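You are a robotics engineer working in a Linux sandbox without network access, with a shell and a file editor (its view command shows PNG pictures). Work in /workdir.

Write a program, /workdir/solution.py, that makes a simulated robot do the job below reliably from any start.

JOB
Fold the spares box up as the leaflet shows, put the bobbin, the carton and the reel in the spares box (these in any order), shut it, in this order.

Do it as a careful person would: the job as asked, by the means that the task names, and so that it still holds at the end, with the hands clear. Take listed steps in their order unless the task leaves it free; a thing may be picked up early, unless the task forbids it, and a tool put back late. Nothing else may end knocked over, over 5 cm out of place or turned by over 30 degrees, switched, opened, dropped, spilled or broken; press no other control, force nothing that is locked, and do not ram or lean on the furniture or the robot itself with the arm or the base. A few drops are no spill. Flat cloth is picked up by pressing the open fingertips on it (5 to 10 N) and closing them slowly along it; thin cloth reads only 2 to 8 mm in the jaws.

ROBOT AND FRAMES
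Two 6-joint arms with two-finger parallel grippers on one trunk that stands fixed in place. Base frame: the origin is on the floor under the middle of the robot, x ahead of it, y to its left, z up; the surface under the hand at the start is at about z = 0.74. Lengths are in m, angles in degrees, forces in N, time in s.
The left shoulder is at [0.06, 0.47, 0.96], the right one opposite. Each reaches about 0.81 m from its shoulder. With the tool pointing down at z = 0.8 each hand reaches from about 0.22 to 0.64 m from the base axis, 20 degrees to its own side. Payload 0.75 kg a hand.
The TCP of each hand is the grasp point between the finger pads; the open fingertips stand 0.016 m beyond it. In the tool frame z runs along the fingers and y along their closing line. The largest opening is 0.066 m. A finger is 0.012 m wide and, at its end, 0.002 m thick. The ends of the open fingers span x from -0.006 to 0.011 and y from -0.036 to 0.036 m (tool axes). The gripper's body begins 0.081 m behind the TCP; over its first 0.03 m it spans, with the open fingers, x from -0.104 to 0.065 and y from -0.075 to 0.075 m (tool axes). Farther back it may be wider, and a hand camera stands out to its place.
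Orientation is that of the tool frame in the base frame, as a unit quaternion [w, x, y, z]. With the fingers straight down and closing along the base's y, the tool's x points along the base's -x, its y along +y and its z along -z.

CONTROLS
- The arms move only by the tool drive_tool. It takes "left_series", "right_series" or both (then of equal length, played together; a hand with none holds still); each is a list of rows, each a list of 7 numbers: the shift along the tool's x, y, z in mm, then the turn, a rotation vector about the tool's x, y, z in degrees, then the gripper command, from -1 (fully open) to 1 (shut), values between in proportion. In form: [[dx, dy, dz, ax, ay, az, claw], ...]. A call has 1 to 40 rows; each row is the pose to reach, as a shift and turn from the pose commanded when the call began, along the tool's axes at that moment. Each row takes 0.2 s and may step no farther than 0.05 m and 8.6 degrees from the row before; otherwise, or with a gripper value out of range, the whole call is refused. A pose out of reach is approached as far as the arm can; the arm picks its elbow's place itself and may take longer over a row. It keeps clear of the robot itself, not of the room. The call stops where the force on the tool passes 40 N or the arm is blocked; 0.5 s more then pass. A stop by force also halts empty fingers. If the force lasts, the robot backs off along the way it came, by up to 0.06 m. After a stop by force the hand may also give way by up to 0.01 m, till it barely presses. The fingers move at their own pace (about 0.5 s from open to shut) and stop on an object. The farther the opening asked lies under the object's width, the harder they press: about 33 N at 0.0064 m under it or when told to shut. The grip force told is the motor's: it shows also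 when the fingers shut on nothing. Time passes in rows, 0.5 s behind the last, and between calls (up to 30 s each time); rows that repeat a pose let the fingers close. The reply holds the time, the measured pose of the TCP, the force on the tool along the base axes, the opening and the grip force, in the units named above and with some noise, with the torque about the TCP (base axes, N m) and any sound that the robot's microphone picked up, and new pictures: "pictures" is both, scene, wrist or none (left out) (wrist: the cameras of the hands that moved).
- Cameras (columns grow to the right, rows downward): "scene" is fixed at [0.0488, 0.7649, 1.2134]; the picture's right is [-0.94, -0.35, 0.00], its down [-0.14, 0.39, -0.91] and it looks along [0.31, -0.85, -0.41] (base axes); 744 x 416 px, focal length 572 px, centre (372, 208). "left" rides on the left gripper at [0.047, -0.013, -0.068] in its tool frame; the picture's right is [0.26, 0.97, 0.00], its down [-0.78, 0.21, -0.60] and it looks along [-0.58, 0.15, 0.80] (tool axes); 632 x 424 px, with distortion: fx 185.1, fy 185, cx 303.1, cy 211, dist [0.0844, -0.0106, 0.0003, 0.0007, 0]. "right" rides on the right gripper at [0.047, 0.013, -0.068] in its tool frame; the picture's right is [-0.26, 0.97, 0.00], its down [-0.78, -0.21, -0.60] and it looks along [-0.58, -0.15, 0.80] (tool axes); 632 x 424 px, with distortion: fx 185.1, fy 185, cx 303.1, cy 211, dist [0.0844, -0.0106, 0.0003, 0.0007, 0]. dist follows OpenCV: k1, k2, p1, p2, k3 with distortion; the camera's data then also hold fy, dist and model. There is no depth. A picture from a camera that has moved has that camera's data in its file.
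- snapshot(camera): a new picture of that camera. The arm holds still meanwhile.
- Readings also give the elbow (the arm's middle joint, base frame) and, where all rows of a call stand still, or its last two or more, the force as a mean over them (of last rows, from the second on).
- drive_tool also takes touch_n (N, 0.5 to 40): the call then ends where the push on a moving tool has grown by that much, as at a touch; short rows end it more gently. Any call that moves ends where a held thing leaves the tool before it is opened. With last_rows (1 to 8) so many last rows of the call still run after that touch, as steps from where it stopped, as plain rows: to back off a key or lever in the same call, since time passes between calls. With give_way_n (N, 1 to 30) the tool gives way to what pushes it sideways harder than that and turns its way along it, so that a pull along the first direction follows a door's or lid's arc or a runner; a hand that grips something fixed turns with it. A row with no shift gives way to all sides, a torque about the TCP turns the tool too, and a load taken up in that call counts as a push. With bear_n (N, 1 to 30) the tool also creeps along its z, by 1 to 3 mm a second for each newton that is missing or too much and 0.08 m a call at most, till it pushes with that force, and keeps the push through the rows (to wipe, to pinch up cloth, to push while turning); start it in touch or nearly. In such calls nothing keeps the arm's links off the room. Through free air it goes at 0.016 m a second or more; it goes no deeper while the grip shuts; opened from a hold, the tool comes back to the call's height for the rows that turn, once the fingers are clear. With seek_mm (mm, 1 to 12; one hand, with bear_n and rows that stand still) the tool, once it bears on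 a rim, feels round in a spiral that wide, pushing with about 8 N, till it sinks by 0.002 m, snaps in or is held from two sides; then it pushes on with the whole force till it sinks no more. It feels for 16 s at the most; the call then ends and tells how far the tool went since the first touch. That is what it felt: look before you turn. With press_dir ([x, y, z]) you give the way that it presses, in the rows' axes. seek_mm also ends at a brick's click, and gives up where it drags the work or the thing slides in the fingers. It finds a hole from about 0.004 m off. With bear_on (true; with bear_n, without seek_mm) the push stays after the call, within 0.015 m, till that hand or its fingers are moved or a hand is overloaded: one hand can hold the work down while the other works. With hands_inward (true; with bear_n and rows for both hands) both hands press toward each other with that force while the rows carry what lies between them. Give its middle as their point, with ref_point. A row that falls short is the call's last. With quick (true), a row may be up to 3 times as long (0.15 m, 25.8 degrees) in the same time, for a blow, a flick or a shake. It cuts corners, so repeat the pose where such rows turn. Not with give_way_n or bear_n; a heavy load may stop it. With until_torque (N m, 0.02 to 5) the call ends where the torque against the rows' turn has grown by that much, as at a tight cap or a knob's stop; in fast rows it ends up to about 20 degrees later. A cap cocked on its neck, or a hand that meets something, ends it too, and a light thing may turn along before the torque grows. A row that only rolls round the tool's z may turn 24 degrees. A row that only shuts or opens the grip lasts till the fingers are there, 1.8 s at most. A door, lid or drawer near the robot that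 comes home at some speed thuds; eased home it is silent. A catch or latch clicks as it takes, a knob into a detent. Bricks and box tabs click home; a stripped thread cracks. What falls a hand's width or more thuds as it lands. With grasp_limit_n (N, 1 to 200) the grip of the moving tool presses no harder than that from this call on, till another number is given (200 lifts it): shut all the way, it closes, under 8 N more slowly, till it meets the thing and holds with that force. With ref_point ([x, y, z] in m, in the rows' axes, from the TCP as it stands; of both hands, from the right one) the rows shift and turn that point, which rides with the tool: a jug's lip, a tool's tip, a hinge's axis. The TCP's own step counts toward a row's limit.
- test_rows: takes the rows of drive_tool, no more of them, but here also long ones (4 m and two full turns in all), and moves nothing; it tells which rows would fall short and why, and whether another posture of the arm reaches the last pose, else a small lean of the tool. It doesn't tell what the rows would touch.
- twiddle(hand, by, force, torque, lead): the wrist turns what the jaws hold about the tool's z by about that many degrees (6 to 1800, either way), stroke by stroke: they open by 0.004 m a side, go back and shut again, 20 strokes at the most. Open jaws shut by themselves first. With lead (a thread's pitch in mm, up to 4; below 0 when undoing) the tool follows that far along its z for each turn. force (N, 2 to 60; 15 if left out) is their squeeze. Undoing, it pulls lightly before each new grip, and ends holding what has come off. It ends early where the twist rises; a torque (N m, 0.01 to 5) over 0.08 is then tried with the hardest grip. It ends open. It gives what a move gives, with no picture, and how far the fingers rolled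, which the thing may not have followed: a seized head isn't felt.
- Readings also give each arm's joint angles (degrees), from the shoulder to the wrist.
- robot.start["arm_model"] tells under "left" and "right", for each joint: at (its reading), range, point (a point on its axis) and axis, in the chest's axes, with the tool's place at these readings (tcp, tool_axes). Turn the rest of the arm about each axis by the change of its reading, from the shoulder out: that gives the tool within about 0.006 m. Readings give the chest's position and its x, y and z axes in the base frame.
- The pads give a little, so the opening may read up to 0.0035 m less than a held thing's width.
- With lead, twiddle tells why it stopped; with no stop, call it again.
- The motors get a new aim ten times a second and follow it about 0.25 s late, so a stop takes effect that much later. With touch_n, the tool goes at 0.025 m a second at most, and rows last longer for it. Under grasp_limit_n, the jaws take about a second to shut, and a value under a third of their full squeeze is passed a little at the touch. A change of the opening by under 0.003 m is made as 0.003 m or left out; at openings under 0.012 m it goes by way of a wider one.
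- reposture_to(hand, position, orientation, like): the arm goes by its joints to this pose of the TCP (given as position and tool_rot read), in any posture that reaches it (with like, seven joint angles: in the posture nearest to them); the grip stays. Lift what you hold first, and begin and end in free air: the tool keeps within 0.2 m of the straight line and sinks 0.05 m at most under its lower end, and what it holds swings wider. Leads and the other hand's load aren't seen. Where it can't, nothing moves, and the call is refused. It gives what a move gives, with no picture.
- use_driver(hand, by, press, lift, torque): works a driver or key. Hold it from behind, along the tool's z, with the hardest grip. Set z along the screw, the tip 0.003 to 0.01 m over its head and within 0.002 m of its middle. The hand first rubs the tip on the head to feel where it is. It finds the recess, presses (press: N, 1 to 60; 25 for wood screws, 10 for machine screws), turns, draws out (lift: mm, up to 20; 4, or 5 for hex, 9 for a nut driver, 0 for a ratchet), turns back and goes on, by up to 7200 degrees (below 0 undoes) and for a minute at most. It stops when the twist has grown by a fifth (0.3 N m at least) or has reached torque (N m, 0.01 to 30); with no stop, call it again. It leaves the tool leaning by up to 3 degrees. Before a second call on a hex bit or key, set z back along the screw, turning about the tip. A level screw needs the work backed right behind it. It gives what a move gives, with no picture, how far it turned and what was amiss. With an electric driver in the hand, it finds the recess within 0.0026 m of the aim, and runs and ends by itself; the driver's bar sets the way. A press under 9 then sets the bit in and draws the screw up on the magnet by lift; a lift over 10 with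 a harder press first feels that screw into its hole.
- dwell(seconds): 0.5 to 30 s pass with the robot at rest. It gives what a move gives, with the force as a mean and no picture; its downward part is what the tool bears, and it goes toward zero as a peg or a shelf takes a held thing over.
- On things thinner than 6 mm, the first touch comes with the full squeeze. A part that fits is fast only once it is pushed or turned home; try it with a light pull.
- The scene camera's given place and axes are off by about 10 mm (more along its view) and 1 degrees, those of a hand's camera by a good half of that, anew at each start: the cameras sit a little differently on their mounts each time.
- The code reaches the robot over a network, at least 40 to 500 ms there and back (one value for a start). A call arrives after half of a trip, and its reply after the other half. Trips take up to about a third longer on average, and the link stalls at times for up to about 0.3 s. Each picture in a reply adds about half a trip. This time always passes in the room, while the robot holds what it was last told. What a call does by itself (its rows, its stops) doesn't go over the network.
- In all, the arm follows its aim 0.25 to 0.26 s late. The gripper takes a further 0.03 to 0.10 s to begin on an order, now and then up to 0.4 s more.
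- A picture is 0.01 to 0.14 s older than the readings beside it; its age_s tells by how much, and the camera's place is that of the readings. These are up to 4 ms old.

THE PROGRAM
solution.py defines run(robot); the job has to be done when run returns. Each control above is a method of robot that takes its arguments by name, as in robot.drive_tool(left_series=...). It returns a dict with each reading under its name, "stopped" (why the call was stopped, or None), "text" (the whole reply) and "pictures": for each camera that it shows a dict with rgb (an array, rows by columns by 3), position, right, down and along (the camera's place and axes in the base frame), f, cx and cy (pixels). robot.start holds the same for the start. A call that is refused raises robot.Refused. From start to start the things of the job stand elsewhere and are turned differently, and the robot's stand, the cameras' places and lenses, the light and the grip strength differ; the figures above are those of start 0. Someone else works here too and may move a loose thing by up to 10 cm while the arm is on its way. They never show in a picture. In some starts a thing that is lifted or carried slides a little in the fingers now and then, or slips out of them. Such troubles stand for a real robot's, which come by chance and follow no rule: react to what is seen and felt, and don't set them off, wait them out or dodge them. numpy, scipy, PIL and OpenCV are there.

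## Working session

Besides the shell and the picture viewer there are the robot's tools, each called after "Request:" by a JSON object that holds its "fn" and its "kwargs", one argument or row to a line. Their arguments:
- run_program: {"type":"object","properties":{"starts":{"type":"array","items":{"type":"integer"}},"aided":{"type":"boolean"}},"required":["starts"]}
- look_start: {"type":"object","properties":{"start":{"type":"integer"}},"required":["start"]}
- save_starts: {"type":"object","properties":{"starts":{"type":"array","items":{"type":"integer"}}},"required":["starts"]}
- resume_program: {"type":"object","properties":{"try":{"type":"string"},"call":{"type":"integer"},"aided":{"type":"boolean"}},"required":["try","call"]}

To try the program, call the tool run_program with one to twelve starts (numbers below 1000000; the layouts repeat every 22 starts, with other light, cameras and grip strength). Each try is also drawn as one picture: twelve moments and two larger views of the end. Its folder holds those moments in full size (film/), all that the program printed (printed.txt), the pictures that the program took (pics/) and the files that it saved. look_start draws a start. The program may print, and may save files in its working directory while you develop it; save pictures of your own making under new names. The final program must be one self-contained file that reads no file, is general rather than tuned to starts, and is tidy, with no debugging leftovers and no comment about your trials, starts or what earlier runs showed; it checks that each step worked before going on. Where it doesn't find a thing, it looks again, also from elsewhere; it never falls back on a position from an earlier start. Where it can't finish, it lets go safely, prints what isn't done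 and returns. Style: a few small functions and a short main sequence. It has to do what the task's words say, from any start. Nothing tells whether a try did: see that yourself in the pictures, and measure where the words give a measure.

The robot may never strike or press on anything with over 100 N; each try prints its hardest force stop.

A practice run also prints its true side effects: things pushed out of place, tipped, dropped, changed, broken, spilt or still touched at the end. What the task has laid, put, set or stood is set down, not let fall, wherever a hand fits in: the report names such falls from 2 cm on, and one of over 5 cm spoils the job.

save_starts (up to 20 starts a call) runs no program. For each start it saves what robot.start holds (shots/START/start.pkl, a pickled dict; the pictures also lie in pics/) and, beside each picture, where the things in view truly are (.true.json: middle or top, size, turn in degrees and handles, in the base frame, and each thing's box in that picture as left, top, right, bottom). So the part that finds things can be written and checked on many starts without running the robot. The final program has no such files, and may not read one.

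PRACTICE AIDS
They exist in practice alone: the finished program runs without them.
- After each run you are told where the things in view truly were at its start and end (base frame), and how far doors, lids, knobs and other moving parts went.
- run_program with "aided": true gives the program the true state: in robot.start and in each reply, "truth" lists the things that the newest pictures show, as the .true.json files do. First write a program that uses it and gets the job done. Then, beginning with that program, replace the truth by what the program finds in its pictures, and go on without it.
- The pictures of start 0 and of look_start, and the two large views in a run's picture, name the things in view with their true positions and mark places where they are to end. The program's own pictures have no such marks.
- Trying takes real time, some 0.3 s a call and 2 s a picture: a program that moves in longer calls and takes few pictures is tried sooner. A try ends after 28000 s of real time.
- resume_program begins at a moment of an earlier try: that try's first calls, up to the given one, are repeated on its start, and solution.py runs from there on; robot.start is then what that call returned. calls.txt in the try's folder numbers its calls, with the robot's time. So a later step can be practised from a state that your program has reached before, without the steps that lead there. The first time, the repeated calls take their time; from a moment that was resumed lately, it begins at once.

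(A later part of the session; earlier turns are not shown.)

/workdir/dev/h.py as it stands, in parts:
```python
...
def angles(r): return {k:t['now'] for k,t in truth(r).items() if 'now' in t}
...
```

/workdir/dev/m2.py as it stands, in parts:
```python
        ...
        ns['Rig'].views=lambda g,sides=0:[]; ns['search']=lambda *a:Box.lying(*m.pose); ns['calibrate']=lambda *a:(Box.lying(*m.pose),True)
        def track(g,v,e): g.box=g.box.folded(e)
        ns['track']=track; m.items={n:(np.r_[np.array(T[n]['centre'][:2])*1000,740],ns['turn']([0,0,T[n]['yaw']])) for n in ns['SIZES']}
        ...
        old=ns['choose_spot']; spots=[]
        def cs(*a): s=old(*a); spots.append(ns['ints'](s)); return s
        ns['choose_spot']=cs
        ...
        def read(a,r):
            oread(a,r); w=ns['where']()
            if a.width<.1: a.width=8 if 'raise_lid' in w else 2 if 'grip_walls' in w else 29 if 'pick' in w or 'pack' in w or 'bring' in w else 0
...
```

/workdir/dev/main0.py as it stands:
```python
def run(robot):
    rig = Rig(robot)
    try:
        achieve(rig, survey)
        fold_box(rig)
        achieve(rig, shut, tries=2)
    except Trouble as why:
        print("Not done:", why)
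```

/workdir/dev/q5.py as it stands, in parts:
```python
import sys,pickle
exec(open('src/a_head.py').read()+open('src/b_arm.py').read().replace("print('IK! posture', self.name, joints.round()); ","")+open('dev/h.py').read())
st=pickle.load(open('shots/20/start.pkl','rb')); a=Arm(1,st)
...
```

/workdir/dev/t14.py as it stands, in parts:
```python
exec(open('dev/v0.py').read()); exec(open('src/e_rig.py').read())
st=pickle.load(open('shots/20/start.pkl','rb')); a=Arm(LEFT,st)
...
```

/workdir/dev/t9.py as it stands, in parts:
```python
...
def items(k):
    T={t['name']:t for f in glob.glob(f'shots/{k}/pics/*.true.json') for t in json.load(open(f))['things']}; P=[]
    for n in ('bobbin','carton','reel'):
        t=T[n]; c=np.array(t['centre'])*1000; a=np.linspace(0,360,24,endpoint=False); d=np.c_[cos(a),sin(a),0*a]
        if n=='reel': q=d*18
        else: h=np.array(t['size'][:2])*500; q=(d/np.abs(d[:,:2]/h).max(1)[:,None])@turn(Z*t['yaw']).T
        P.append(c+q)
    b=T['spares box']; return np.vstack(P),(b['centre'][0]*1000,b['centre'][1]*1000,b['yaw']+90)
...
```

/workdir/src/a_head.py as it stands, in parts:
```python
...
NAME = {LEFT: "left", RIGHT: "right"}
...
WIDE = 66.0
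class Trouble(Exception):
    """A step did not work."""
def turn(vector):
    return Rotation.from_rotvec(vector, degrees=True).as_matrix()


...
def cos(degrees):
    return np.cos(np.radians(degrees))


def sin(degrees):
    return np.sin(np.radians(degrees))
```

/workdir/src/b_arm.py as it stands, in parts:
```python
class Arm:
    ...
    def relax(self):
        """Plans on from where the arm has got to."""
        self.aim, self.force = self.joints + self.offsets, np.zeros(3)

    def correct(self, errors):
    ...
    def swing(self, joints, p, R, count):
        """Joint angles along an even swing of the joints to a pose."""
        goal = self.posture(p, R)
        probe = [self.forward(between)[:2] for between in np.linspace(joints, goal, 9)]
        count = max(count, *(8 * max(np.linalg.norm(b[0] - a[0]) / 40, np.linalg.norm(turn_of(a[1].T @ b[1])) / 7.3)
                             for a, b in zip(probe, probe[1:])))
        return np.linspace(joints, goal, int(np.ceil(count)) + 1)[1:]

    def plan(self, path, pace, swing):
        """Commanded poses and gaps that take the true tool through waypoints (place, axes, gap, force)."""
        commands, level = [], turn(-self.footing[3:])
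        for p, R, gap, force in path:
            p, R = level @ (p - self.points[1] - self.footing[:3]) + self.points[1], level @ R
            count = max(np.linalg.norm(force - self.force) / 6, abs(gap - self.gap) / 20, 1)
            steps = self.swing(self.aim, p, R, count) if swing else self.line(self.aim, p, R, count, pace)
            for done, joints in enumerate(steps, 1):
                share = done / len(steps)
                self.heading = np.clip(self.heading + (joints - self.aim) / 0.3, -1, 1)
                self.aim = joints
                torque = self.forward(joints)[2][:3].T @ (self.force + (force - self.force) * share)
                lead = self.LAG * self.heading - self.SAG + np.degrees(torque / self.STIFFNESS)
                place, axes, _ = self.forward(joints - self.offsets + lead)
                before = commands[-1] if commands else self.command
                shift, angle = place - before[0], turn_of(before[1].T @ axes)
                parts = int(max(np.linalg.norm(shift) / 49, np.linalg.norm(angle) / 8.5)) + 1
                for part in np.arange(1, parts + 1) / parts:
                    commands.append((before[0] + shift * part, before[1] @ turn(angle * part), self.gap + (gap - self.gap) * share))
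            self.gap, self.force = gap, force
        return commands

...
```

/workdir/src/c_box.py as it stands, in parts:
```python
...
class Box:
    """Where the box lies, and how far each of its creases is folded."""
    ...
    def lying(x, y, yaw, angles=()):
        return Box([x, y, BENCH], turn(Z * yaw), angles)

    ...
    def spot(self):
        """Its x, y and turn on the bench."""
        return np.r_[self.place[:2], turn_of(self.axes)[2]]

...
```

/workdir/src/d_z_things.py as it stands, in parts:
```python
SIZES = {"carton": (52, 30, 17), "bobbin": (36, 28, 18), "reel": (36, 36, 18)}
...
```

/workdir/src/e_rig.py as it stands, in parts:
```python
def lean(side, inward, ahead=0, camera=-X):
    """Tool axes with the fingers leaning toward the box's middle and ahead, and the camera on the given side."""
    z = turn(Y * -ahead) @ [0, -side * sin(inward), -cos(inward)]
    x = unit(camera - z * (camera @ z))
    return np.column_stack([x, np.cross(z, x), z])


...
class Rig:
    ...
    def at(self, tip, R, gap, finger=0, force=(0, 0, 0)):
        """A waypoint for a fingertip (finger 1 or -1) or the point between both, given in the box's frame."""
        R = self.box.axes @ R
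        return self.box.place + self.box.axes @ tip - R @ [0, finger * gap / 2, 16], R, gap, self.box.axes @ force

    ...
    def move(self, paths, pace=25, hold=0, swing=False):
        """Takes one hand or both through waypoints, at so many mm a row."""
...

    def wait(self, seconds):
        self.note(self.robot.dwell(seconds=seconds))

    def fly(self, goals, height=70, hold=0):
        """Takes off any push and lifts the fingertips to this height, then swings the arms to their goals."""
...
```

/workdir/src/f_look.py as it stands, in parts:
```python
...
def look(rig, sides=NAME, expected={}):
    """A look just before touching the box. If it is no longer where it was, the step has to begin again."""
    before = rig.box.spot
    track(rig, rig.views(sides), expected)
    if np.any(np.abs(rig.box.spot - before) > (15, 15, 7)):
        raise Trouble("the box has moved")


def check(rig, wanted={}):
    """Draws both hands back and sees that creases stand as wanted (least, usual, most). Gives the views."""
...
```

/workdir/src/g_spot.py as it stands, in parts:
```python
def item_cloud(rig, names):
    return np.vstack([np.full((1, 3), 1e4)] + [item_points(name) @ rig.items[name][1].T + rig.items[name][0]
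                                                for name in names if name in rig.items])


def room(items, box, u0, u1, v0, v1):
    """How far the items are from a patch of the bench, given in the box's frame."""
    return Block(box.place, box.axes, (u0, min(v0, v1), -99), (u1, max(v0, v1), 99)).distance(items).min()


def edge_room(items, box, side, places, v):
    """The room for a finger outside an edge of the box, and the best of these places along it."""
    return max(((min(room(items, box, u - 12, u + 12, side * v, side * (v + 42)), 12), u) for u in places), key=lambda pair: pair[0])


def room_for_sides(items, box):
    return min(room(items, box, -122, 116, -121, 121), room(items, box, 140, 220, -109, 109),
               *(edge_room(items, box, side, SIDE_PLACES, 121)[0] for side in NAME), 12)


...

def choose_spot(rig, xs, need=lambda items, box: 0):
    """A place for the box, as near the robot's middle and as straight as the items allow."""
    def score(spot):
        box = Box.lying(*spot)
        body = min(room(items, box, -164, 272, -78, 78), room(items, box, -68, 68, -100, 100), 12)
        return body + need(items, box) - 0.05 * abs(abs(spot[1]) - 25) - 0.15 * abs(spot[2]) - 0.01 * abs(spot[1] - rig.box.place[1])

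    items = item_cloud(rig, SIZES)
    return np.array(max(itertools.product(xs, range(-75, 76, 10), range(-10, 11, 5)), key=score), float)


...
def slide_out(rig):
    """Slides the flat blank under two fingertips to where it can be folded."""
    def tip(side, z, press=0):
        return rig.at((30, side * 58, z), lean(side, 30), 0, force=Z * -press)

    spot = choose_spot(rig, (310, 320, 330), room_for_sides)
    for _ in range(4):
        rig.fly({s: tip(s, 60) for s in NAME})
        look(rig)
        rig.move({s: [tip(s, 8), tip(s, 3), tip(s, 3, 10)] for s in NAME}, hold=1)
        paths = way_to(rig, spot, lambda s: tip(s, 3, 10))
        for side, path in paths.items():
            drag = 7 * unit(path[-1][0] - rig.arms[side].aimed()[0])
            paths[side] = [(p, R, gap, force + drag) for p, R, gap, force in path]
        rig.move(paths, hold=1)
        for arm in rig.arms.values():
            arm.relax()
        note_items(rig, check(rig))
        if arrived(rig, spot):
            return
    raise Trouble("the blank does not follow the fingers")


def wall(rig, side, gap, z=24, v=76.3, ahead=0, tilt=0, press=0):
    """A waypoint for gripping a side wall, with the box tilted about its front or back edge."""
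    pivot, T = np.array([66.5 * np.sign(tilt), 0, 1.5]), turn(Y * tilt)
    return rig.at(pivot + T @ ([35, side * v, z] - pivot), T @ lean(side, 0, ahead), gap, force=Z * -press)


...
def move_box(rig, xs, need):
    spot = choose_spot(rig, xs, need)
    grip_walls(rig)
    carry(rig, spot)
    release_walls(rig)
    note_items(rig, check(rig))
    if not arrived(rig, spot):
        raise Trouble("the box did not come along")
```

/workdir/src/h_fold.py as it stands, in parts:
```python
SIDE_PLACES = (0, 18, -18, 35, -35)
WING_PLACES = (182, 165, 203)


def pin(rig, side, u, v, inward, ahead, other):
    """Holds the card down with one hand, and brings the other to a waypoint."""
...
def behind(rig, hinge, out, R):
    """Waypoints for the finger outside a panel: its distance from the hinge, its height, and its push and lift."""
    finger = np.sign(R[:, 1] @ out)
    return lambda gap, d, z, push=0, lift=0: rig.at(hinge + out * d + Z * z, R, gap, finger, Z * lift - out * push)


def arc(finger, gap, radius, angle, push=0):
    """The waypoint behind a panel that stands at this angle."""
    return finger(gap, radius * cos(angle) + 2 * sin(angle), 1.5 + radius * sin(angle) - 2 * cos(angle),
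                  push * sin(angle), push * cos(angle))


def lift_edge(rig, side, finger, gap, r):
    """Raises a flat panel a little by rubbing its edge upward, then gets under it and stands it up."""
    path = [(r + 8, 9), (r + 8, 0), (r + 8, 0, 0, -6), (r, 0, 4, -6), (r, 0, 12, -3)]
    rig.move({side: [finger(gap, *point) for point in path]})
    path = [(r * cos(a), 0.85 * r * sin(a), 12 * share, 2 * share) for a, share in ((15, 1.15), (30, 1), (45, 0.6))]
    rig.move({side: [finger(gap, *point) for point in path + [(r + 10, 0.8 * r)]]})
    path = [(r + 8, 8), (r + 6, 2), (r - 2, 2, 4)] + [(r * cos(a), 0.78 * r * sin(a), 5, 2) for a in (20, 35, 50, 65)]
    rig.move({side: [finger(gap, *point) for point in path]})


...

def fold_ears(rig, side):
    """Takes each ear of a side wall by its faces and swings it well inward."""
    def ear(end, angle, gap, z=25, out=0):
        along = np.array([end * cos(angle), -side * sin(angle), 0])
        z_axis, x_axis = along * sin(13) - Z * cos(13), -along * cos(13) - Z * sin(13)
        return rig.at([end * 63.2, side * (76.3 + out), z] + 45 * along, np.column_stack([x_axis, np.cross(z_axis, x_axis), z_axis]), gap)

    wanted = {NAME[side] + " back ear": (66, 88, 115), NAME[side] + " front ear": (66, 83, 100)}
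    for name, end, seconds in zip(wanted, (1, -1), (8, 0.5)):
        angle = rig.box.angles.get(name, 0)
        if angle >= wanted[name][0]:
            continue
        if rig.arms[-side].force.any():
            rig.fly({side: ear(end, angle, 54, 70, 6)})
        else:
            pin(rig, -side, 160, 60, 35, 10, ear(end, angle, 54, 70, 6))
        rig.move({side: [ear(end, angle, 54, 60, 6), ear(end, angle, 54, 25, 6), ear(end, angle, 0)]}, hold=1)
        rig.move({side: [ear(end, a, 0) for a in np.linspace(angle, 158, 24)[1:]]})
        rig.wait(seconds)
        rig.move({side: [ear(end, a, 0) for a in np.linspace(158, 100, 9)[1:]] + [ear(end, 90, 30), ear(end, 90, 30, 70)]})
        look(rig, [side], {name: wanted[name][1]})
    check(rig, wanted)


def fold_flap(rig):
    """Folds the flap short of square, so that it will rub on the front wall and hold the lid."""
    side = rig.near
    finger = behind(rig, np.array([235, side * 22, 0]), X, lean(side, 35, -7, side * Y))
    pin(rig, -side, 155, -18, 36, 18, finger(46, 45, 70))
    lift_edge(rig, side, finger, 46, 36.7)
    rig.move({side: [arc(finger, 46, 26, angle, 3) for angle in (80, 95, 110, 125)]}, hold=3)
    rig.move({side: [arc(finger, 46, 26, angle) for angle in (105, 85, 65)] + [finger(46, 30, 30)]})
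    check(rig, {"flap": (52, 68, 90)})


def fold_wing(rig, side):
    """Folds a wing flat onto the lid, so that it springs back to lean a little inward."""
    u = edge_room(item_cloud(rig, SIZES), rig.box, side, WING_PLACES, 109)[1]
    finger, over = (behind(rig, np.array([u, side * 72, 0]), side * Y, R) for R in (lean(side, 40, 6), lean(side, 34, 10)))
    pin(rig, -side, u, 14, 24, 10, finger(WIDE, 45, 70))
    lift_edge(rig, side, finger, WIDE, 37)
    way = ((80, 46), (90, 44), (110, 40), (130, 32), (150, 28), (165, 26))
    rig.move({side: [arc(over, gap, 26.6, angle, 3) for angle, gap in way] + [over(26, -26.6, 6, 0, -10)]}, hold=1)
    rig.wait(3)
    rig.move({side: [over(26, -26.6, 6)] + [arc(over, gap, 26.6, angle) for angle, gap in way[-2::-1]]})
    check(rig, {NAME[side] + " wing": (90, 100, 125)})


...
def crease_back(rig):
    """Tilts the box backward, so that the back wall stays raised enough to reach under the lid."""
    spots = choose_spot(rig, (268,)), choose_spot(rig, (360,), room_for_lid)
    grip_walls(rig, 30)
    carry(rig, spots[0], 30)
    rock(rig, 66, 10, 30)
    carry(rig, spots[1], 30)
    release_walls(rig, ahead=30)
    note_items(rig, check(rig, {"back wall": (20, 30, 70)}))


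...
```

```bash
cd /workdir && python3 - <<'P'
s=open('src/b_arm.py').read()
s=s.replace('''        self.aim, self.force = self.joints + self.offsets, np.zeros(3)
''','''        self.aim, self.force, self.bias = self.joints + self.offsets, np.zeros(3), np.zeros(6)

    def trim(self):
        """Makes up for how far the arm is off its aim, until its next swing."""
        self.bias = self.bias + np.clip(self.aim - self.offsets - self.joints, -0.8, 0.8)
''')
s=s.replace('''        commands, level = [], turn(-self.footing[3:])
''','''        commands, level = [], turn(-self.footing[3:])
        if swing:
            self.bias = np.zeros(6)
''')
s=s.replace("lead = self.LAG * self.heading - self.SAG + np","lead = self.LAG * self.heading - self.SAG + self.bias + np")
open('src/b_arm.py','w').write(s)

s=open('src/e_rig.py').read()
s=s.replace('''    def wait(self, seconds):''','''    def settle(self, goals):
        """Moves to waypoints in free air and trims the arms there, for fine work close by."""
        self.move({side: [goal] for side, goal in goals.items()}, pace=15, hold=1)
        for side in goals:
            self.arms[side].trim()

    def wait(self, seconds):''')
open('src/e_rig.py','w').write(s)

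s=open('src/g_spot.py').read()
s=s.replace("rig.at((30, side * 58, z), lean(side, 30), 0, force=Z * -press)","rig.at((90, side * 99, z), lean(side, 20), 0, force=Z * -press)")
s=s.replace("under two fingertips to","by its back ears to")
open('src/g_spot.py','w').write(s)

s=open('src/h_fold.py').read()
s=s.replace('''WING_PLACES = (182, 165, 203)
''','''WING_PLACES = (182, 165, 203)
STROKES = ((12, 10), (12, 10), (42, 12), (8, 7), (20, 13), (42, 9), (12, 10))
''')
old=s[s.index('def lift_edge'):s.index('def fold_ears')]
new='''def lift_edge(rig, side, name, leaning, gap, r):
    """Rubs the edge of a flat panel upward until it stays raised, then gets under it and stands it up."""
    for tilt, push in STROKES:
        finger = leaning(tilt)
        rig.fly({side: finger(gap, r + 6, 60)}, height=55)
        look(rig, expected={name: 12})
        if rig.box.angles[name] > 14:
            break
        rig.settle({side: finger(gap, r + 6, 10)})
        rig.move({side: [finger(gap, r + 4.5, *point) for point in ((4,), (0,), (0, 0, -7))]})
        rig.move({side: [finger(gap, r, 0, push, -6)]})
        rig.move({side: [finger(gap, r - back, z, push, 2) for back, z in ((1, 12), (3, 24), (7, 36))]})
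        rig.move({side: [finger(gap, r + 8, 45)]})
    else:
        raise Trouble(f"the {name} does not come up")
    finger = leaning(42)
    rig.fly({side: finger(gap, r + 9, 45)}, height=40)
    rig.settle({side: finger(gap, r + 9, 12)})
    path = [(r + 6, 4), (r - 4, 4)] + [(r * cos(a), 0.78 * r * sin(a), 4, 2) for a in (25, 38, 52, 65)]
    rig.move({side: [finger(gap, *point) for point in path]})


def fold_side(rig, side):
    def leaning(tilt):
        return behind(rig, np.array([u, side * 76.3, 0]), side * Y, lean(side, tilt))

    u = edge_room(item_cloud(rig, SIZES), rig.box, side, SIDE_PLACES, 121)[1]
    pin(rig, -side, u / 2, 25, 28, 0, leaning(12)(WIDE, 51, 60))
    lift_edge(rig, side, NAME[side] + " side", leaning, WIDE, 45)
    rig.move({side: [arc(leaning(42), WIDE, 33, angle, 2) for angle in range(75, 136, 15)]})
    rig.wait(15)
    rig.move({side: [arc(leaning(42), WIDE, 33, angle) for angle in range(120, 50, -15)]})
    check(rig, {NAME[side] + " side": (68, 81, 100)})


'''
s=s.replace(old,new)
s=s.replace('''    look(rig)
    rig.move({side: [tip(10), tip(3), tip(3, 18)]}, hold=1)
    look(rig, [-side])
''','''    look(rig)
    rig.move({side: [tip(10), tip(3), tip(3, 18)]}, hold=1)
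''')
s=s.replace('''    pin(rig, -side, 155, -18, 36, 18, finger(46, 45, 70))
    lift_edge(rig, side, finger, 46, 36.7)
''','''    pin(rig, -side, 155, -18, 36, 18, finger(46, 43, 60))
    lift_edge(rig, side, "flap", lambda tilt: finger, 46, 36.7)
''')
old=s[s.index('    u = edge_room(item_cloud(rig, SIZES), rig.box, side, WING_PLACES, 109)[1]'):s.index('    way = ((80, 46)')]
s=s.replace(old,'''    def leaning(tilt, ahead=0):
        return behind(rig, np.array([u, side * 72, 0]), side * Y, lean(side, tilt, ahead))

    u = edge_room(item_cloud(rig, SIZES), rig.box, side, WING_PLACES, 109)[1]
    pin(rig, -side, u, 14, 24, 10, leaning(12)(WIDE, 43, 60))
    lift_edge(rig, side, NAME[side] + " wing", leaning, WIDE, 37)
    over = leaning(34, 10)
''')
s=s.replace('''            pin(rig, -side, 160, 60, 35, 10, ear(end, angle, 54, 70, 6))
''','''            pin(rig, -side, 160, 60, 35, 10, ear(end, angle, 54, 70, 6))
            look(rig, [side])
''')
open('src/h_fold.py','w').write(s)
P
./b dev/d.py dev/main0.py && sed -i 's/def track(g,v,e): g.box=g.box.folded(e)/def track(g,v,e): g.box=g.box.folded({k:(a if a!=12 else 20 if k in g.box.angles else 0) for k,a in e.items()})/' dev/m2.py && python3 dev/m2.py "[0,12,9,7]"
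```

```text
== 0 [295.  66. -30.]
90 settle<lift_edge [1]  reach=579
141 raise_front<fold_front [1]  trunk=9
142 raise_front<fold_front [1]  trunk=6
146 roll_front<fold_front [1]  trunk=9
162 rock<crease_back [1, -1]  reach=586
169 raise_lid [1, -1]  leaf=14
170 raise_lid [1]  leaf=12
time 460 ['310 25 0', '275 25 0', '366 25 0', '268 25 0', '360 25 0']
== 12 [367. 123.   6.]
7 fly<slide_out [1, -1]  reach=599
Went wrong: slide_out: a path is out of the right arm's reach
9 let_go [-1]  reach=599
10 fly<slide_out [1, -1]  reach=599
Went wrong: slide_out: a path is out of the right arm's reach
12 let_go [-1]  reach=599
13 fly<slide_out [1, -1]  reach=599
Went wrong: slide_out: a path is out of the right arm's reach
15 let_go [-1]  reach=599
16 fly<slide_out [1, -1]  reach=599
Went wrong: slide_out: a path is out of the right arm's reach
18 let_go [-1]  reach=599
Not done: slide_out: a path is out of the right arm's reach
time 42 ['310 35 0', '310 35 0', '310 35 0', '310 35 0']
== 9 [320. -61. -15.]
67 fly<fold_ears [-1]  trunk=4
68 fold_ears [-1]  trunk=-3
69 fold_ears [-1]  trunk=1
71 fold_ears [-1]  trunk=6
79 fly<pin [1, -1]  hh=11
141 raise_front<fold_front [-1]  trunk=-2
142 raise_front<fold_front [-1]  trunk=-2
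146 roll_front<fold_front [-1]  trunk=5
Went wrong: crease_back: a path is out of the left arm's reach
163 let_go [-1]  trunk=6
Went wrong: crease_back: a path is out of the left arm's reach
168 let_go [-1]  trunk=6
Went wrong: crease_back: a path is out of the left arm's reach
173 let_go [-1]  trunk=6
Went wrong: crease_back: a path is out of the left arm's reach
178 let_go [-1]  trunk=6
Not done: crease_back: a path is out of the left arm's reach
time 395 ['310 -55 -10', '255 -35 -5', '366 -45 -5', '268 -35 -5', '360 -75 -10', '268 -35 -5', '360 -75 -10', '268 -35 -5', '360 -75 -10', '268 -35 -5', '360 -75 -10']
== 7 [332.  46. -31.]
79 fly<pin [1, -1]  hh=11
141 raise_front<fold_front [1]  trunk=9
142 raise_front<fold_front [1]  trunk=6
146 roll_front<fold_front [1]  trunk=9
162 rock<crease_back [1, -1]  reach=585
time 461 ['310 25 0', '255 25 0', '366 25 0', '268 25 0', '360 25 0']
```

```bash
cd /workdir && python3 - <<'P'
s=open('src/g_spot.py').read()
s=s.replace("rig.at((90, side * 99, z), lean(side, 20), 0","rig.at((85, side * 99, z), lean(side, 32), 0")
s=s.replace('''    return min(room(items, box, -122, 116, -121, 121), room(items, box, 140, 220, -109, 109),
''','''    return min(room(items, box, -122, 116, -121, 121), room(items, box, 140, 220, -109, 109),
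               box.place[0] - 298 - 1.2 * abs(box.spot[2]),
''')
s=s.replace('''def choose_spot(rig, xs, need=lambda items, box: 0):''','''def choose_spot(rig, xs, need=lambda items, box: 0, yaws=(0,)):''')
s=s.replace("range(-75, 76, 10), range(-10, 11, 5))","range(-65, 66, 10), yaws)")
s=s.replace("(310, 320, 330), room_for_sides)","(310, 320, 330), room_for_sides, range(-10, 11, 5))")
s=s.replace("    spot = choose_spot(rig, xs, need)\n","    spot = choose_spot(rig, xs, need, range(-10, 11, 5))\n")
s=s.replace('''        return body + need(items, box) - 0.05''','''        return body + need(items, box) - 0.05''')
open('src/g_spot.py','w').write(s)
P
cat >> dev/m2.py <<'P'
P
python3 - <<'P'
s=open('/workdir/dev/m2.py').read()
s=s.replace("def cs(*a): s=old(*a); spots.append(ns['ints'](s)); return s","""def cs(g,xs,need=None,*a):
            need=need or (lambda i,b:12); s=old(g,xs,need,*a); it=ns['item_cloud'](g,ns['SIZES']); b=Box.lying(*s)
            spots.append(ns['ints'](s)+' /%.0f,%.0f'%(min(12,ns['room'](it,b,-164,272,-78,78),ns['room'](it,b,-68,68,-100,100)),need(it,b))); return s""")
open('/workdir/dev/m2.py','w').write(s)
P
./b dev/d.py dev/main0.py && (python3 dev/m2.py "range(0,22,2)" > v/m0.txt & python3 dev/m2.py "range(1,22,2)" > v/m1.txt; wait); cat v/m0.txt v/m1.txt | grep -vE "raise_front.*trunk=[69]$|roll_front.*trunk=9|reach=5[78][0-9]$|raise_lid.*leaf=1[24]$|hh=11$"
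```

```text
== 0 [295.  66. -30.]
7 fly<slide_out [1, -1]  q5=9
8 slide_out [1, -1]  dq=45 q5=2
9 slide_out [1, -1]  q5=3
time 460 ['310 25 0 /12,12', '275 25 0 /12,12', '366 25 0 /12,12', '268 25 0 /12,12', '360 25 0 /12,26']
== 2 [360.  13.   1.]
time 458 ['320 25 0 /12,12', '255 25 0 /12,12', '366 25 0 /12,12', '268 25 0 /12,12', '360 25 0 /12,26']
== 4 [265. -68.  -4.]
79 fly<pin [1, -1]  hh=10
149 roll_front<fold_front [-1]  dq=16
Went wrong: crease_back: a path is out of the left arm's reach
162 let_go [1]  trunk=10
163 let_go [-1]  trunk=10
Went wrong: crease_back: a path is out of the left arm's reach
167 let_go [1]  trunk=10
168 let_go [-1]  trunk=10
Went wrong: crease_back: a path is out of the left arm's reach
172 let_go [1]  trunk=10
173 let_go [-1]  trunk=10
Went wrong: crease_back: a path is out of the left arm's reach
177 let_go [1]  trunk=10
178 let_go [-1]  trunk=10
Not done: crease_back: a path is out of the left arm's reach
time 395 ['320 -55 -5 /12,12', '255 -25 -5 /12,12', '366 -45 0 /12,12', '268 -45 0 /12,12', '360 -65 0 /12,19', '268 -45 0 /12,12', '360 -65 0 /12,19', '268 -45 0 /12,12', '360 -65 0 /12,19', '268 -45 0 /12,12', '360 -65 0 /12,19']
== 6 [280.  -4.  11.]
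time 458 ['310 25 0 /12,12', '255 25 0 /12,12', '366 25 0 /12,12', '268 25 0 /12,12', '360 25 0 /12,26']
== 8 [314. -32.  12.]
time 459 ['310 -25 0 /12,12', '255 -25 0 /12,12', '366 -25 0 /12,12', '268 -25 0 /12,12', '360 -25 0 /12,26']
== 10 [263.  95.  24.]
time 460 ['310 35 0 /12,12', '255 25 0 /12,12', '366 25 0 /12,12', '268 25 0 /12,12', '360 45 0 /12,26']
== 12 [367. 123.   6.]
79 fly<pin [1, -1]  hh=12
time 460 ['310 35 0 /12,12', '265 25 0 /12,12', '366 25 0 /12,12', '268 25 0 /12,12', '360 55 0 /12,26']
== 14 [351. -92.  17.]
79 fly<pin [1, -1]  hh=10
time 459 ['310 -45 0 /12,12', '265 -25 -5 /12,12', '366 -25 0 /12,12', '268 -25 0 /12,12', '360 -65 0 /12,23']
== 16 [339. -63.   4.]
Went wrong: crease_back: a path is out of the left arm's reach
162 let_go [1]  trunk=10
163 let_go [-1]  trunk=10
Went wrong: crease_back: a path is out of the left arm's reach
167 let_go [1]  trunk=10
168 let_go [-1]  trunk=10
Went wrong: crease_back: a path is out of the left arm's reach
172 let_go [1]  trunk=10
173 let_go [-1]  trunk=10
Went wrong: crease_back: a path is out of the left arm's reach
177 let_go [1]  trunk=10
178 let_go [-1]  trunk=10
Not done: crease_back: a path is out of the left arm's reach
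time 394 ['320 -65 5 /12,12', '255 -55 0 /12,12', '366 -35 0 /12,12', '268 -45 0 /12,12', '360 -65 0 /12,22', '268 -45 0 /12,12', '360 -65 0 /12,22', '268 -45 0 /12,12', '360 -65 0 /12,22', '268 -45 0 /12,12', '360 -65 0 /12,22']
== 18 [280.   2.   7.]
time 458 ['310 25 0 /12,12', '255 25 0 /12,12', '366 25 0 /12,12', '268 25 0 /12,12', '360 25 0 /12,26']
== 20 [359.  26. -11.]
time 458 ['310 25 0 /12,12', '255 -25 0 /12,12', '366 -25 0 /12,12', '268 -25 0 /12,12', '360 -5 0 /12,26']
== 1 [328. -18. -19.]
time 459 ['310 -35 0 /12,12', '255 -25 0 /12,12', '366 -25 0 /12,12', '268 -25 0 /12,12', '360 -45 0 /12,24']
== 3 [345.  43. -18.]
79 fly<pin [1, -1]  hh=10
time 460 ['310 25 0 /12,12', '255 -15 0 /12,12', '366 -25 0 /12,12', '268 -25 0 /12,12', '360 5 0 /12,25']
== 5 [301.  76. -20.]
time 460 ['310 25 0 /12,12', '255 25 0 /12,12', '366 25 0 /12,12', '268 25 0 /12,12', '360 25 0 /12,26']
== 7 [332.  46. -31.]
8 slide_out [1, -1]  dq=25 q5=4
9 slide_out [1, -1]  q5=6
time 460 ['310 25 0 /12,12', '255 25 0 /12,12', '366 25 0 /12,12', '268 25 0 /12,12', '360 25 0 /12,26']
== 9 [320. -61. -15.]
149 roll_front<fold_front [-1]  dq=18
Went wrong: crease_back: a path is out of the left arm's reach
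162 let_go [1]  trunk=10
163 let_go [-1]  trunk=10
Went wrong: crease_back: a path is out of the left arm's reach
167 let_go [1]  trunk=10
168 let_go [-1]  trunk=10
Went wrong: crease_back: a path is out of the left arm's reach
172 let_go [1]  trunk=10
173 let_go [-1]  trunk=10
Went wrong: crease_back: a path is out of the left arm's reach
177 let_go [1]  trunk=10
178 let_go [-1]  trunk=10
Not done: crease_back: a path is out of the left arm's reach
time 395 ['330 -55 -10 /12,12', '255 -35 -5 /12,12', '366 -65 0 /12,12', '268 -65 0 /12,12', '360 -65 0 /12,16', '268 -65 0 /12,12', '360 -65 0 /12,16', '268 -65 0 /12,12', '360 -65 0 /12,16', '268 -65 0 /12,12', '360 -65 0 /12,16']
== 11 [362. -86. -16.]
time 458 ['310 -35 0 /12,12', '275 -25 0 /12,12', '366 -25 0 /12,12', '268 -25 0 /12,12', '360 -45 0 /12,26']
== 13 [355. -84.  -6.]
time 458 ['310 -35 0 /12,12', '255 -35 -5 /12,12', '366 -25 0 /12,12', '268 -25 0 /12,12', '360 -45 0 /12,26']
== 15 [371. -88.  25.]
149 roll_front<fold_front [-1]  dq=16
time 460 ['310 -65 0 /12,12', '255 -35 -5 /12,12', '366 -45 0 /12,12', '268 -25 0 /12,12', '360 -65 0 /12,23']
== 17 [317. -60.  -5.]
149 roll_front<fold_front [-1]  dq=16
Went wrong: crease_back: a path is out of the left arm's reach
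162 let_go [1]  trunk=10
163 let_go [-1]  trunk=10
Went wrong: crease_back: a path is out of the left arm's reach
167 let_go [1]  trunk=10
168 let_go [-1]  trunk=10
Went wrong: crease_back: a path is out of the left arm's reach
172 let_go [1]  trunk=10
173 let_go [-1]  trunk=10
Went wrong: crease_back: a path is out of the left arm's reach
177 let_go [1]  trunk=10
178 let_go [-1]  trunk=10
Not done: crease_back: a path is out of the left arm's reach
time 395 ['330 -35 -10 /12,12', '255 -35 0 /12,12', '366 -45 0 /12,12', '268 -45 0 /12,12', '360 -65 0 /12,20', '268 -45 0 /12,12', '360 -65 0 /12,20', '268 -45 0 /12,12', '360 -65 0 /12,20', '268 -45 0 /12,12', '360 -65 0 /12,20']
== 19 [382.  25.  21.]
time 459 ['310 25 0 /12,12', '255 25 0 /12,12', '366 25 0 /12,12', '268 25 0 /12,12', '360 25 0 /12,26']
== 21 [381.  55. -12.]
time 460 ['310 25 0 /12,12', '255 25 0 /12,12', '366 25 0 /12,12', '268 25 0 /12,12', '360 25 0 /12,26']
```

```bash
cd /workdir && python3 - <<'P'
s=open('src/g_spot.py').read()
s=s.replace('''        return rig.at((85, side * 99, z), lean(side, 32), 0, force=Z * -press)
''','''        point = np.array([85, side * 99, z])
        far = np.linalg.norm((rig.box.place + rig.box.axes @ point - rig.arms[side].points[1])[:2])
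        return rig.at(point, lean(side, np.clip((far - 490) / 4, 5, 38)), 0, force=Z * -press)
''')
s=s.replace("need=lambda items, box: 0, yaws=(0,)):","need=lambda items, box: 0, yaws=(0,), aside=65):")
s=s.replace("range(-65, 66, 10), yaws)","range(-aside, aside + 1, 10), yaws)")
s=s.replace("room(items, box, -164, 272, -78, 78)","room(items, box, -164, end, -78, 78)")
s=s.replace('''    items = item_cloud(rig, SIZES)
    return np.array(max(''','''    items, end = item_cloud(rig, SIZES), 248 if rig.box.angles.get("flap", 0) > 45 else 272
    return np.array(max(''')
open('src/g_spot.py','w').write(s)
s=open('src/h_fold.py').read()
s=s.replace("choose_spot(rig, (268,)), choose","choose_spot(rig, (262,), aside=25), choose")
open('src/h_fold.py','w').write(s)
s=open('/workdir/dev/m2.py').read()
s=s.replace("def cs(g,xs,need=None,*a):","def cs(g,xs,need=None,*a,**kw):").replace("old(g,xs,need,*a)","old(g,xs,need,*a,**kw)").replace("-164,272,-78,78","-164,272 if len(spots)<2 else 248,-78,78")
open('/workdir/dev/m2.py','w').write(s)
P
./b dev/d.py dev/main0.py && (python3 dev/m2.py "[0,4,12,16]" > v/m0.txt & python3 dev/m2.py "[7,9,17,10]" > v/m1.txt; wait); cat v/m0.txt v/m1.txt | grep -vE "raise_front.*trunk=[69]$|roll_front.*trunk=9|reach=57[0-9]$|raise_lid.*leaf=1[24]$|hh=11$" | cut -c1-200
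```

```text
== 0 [295.  66. -30.]
162 rock<crease_back [1, -1]  reach=581
time 460 ['310 25 0 /12,12', '275 25 0 /12,12', '366 25 0 /12,12', '262 25 0 /12,12', '360 25 0 /12,26']
== 4 [265. -68.  -4.]
79 fly<pin [1, -1]  hh=10
149 roll_front<fold_front [-1]  dq=16
162 rock<crease_back [1, -1]  reach=581
time 459 ['320 -55 -5 /12,12', '255 -25 -5 /12,12', '366 -45 0 /12,12', '262 -25 0 /-2,12', '360 -65 0 /12,19']
== 12 [367. 123.   6.]
79 fly<pin [1, -1]  hh=12
162 rock<crease_back [1, -1]  reach=581
time 461 ['310 35 0 /12,12', '265 25 0 /12,12', '366 25 0 /12,12', '262 25 0 /12,12', '360 55 0 /12,26']
== 16 [339. -63.   4.]
162 rock<crease_back [1, -1]  reach=581
time 458 ['320 -65 5 /12,12', '255 -55 0 /12,12', '366 -35 0 /12,12', '262 -25 0 /-8,12', '360 -65 0 /12,22']
== 7 [332.  46. -31.]
162 rock<crease_back [1, -1]  reach=581
time 461 ['310 25 0 /12,12', '255 25 0 /12,12', '366 25 0 /12,12', '262 25 0 /12,12', '360 25 0 /12,26']
== 9 [320. -61. -15.]
149 roll_front<fold_front [-1]  dq=18
162 rock<crease_back [1, -1]  reach=581
time 459 ['330 -55 -10 /12,12', '255 -35 -5 /12,12', '366 -65 0 /12,12', '262 -25 0 /12,12', '360 -65 0 /12,16']
== 17 [317. -60.  -5.]
149 roll_front<fold_front [-1]  dq=16
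162 rock<crease_back [1, -1]  reach=581
time 459 ['330 -35 -10 /12,12', '255 -35 0 /12,12', '366 -45 0 /12,12', '262 -25 0 /12,12', '360 -65 0 /12,20']
== 10 [263.  95.  24.]
162 rock<crease_back [1, -1]  reach=581
time 461 ['310 35 0 /12,12', '255 25 0 /12,12', '366 25 0 /12,12', '262 25 0 /12,12', '360 45 0 /12,26']
```

```bash
cd /workdir && python3 - <<'P'
s=open('src/g_spot.py').read()
s=s.replace('''    """A waypoint for gripping a side wall, with the box tilted about its front or back edge."""
    pivot, T = np.array([66.5 * np.sign(tilt), 0, 1.5]), turn(Y * tilt)
    return rig.at(pivot + T @ ([35, side * v, z] - pivot), T @ lean(side, 0, ahead), gap, force=Z * -press)
''','''    """A waypoint for gripping a side wall. The box may be tilted about its front edge, or its back edge as that is drawn nearer."""
    pivot, T = np.array([66.5 * np.sign(tilt), 0, 1.5]), turn(Y * tilt)
    tip = pivot + T @ ([35, side * v, z] - pivot) - X * 0.75 * max(tilt, 0)
    return rig.at(tip, T @ lean(side, 0, ahead), gap, force=Z * -press)
''')
s=s.replace("yaws=(0,), aside=65):","yaws=(0,)):").replace("range(-aside, aside + 1, 10), yaws)","range(-65, 66, 10), yaws)")
open('src/g_spot.py','w').write(s)
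s=open('src/h_fold.py').read()
s=s.replace("choose_spot(rig, (262,), aside=25), choose","choose_spot(rig, (262,)), choose")
open('src/h_fold.py','w').write(s)
P
./b dev/d.py dev/main0.py && (python3 dev/m2.py "[4,16]" > v/m0.txt & python3 dev/m2.py "[9,17]" > v/m1.txt; wait); cat v/m0.txt v/m1.txt | grep -vE "raise_front.*trunk=[69]$|roll_front.*trunk=9|reach=57[0-9]$|raise_lid.*leaf=1[24]$|hh=11$" | cut -c1-200
```

```text
== 4 [265. -68.  -4.]
79 fly<pin [1, -1]  hh=10
149 roll_front<fold_front [-1]  dq=16
time 459 ['320 -55 -5 /12,12', '255 -25 -5 /12,12', '366 -45 0 /12,12', '262 -45 0 /12,12', '360 -65 0 /12,19']
== 16 [339. -63.   4.]
time 458 ['320 -65 5 /12,12', '255 -55 0 /12,12', '366 -35 0 /12,12', '262 -45 0 /12,12', '360 -65 0 /12,22']
== 9 [320. -61. -15.]
149 roll_front<fold_front [-1]  dq=18
time 459 ['330 -55 -10 /12,12', '255 -35 -5 /12,12', '366 -65 0 /12,12', '262 -25 0 /12,12', '360 -65 0 /12,16']
== 17 [317. -60.  -5.]
149 roll_front<fold_front [-1]  dq=16
time 459 ['330 -35 -10 /12,12', '255 -35 0 /12,12', '366 -45 0 /12,12', '262 -25 0 /12,12', '360 -65 0 /12,20']
```

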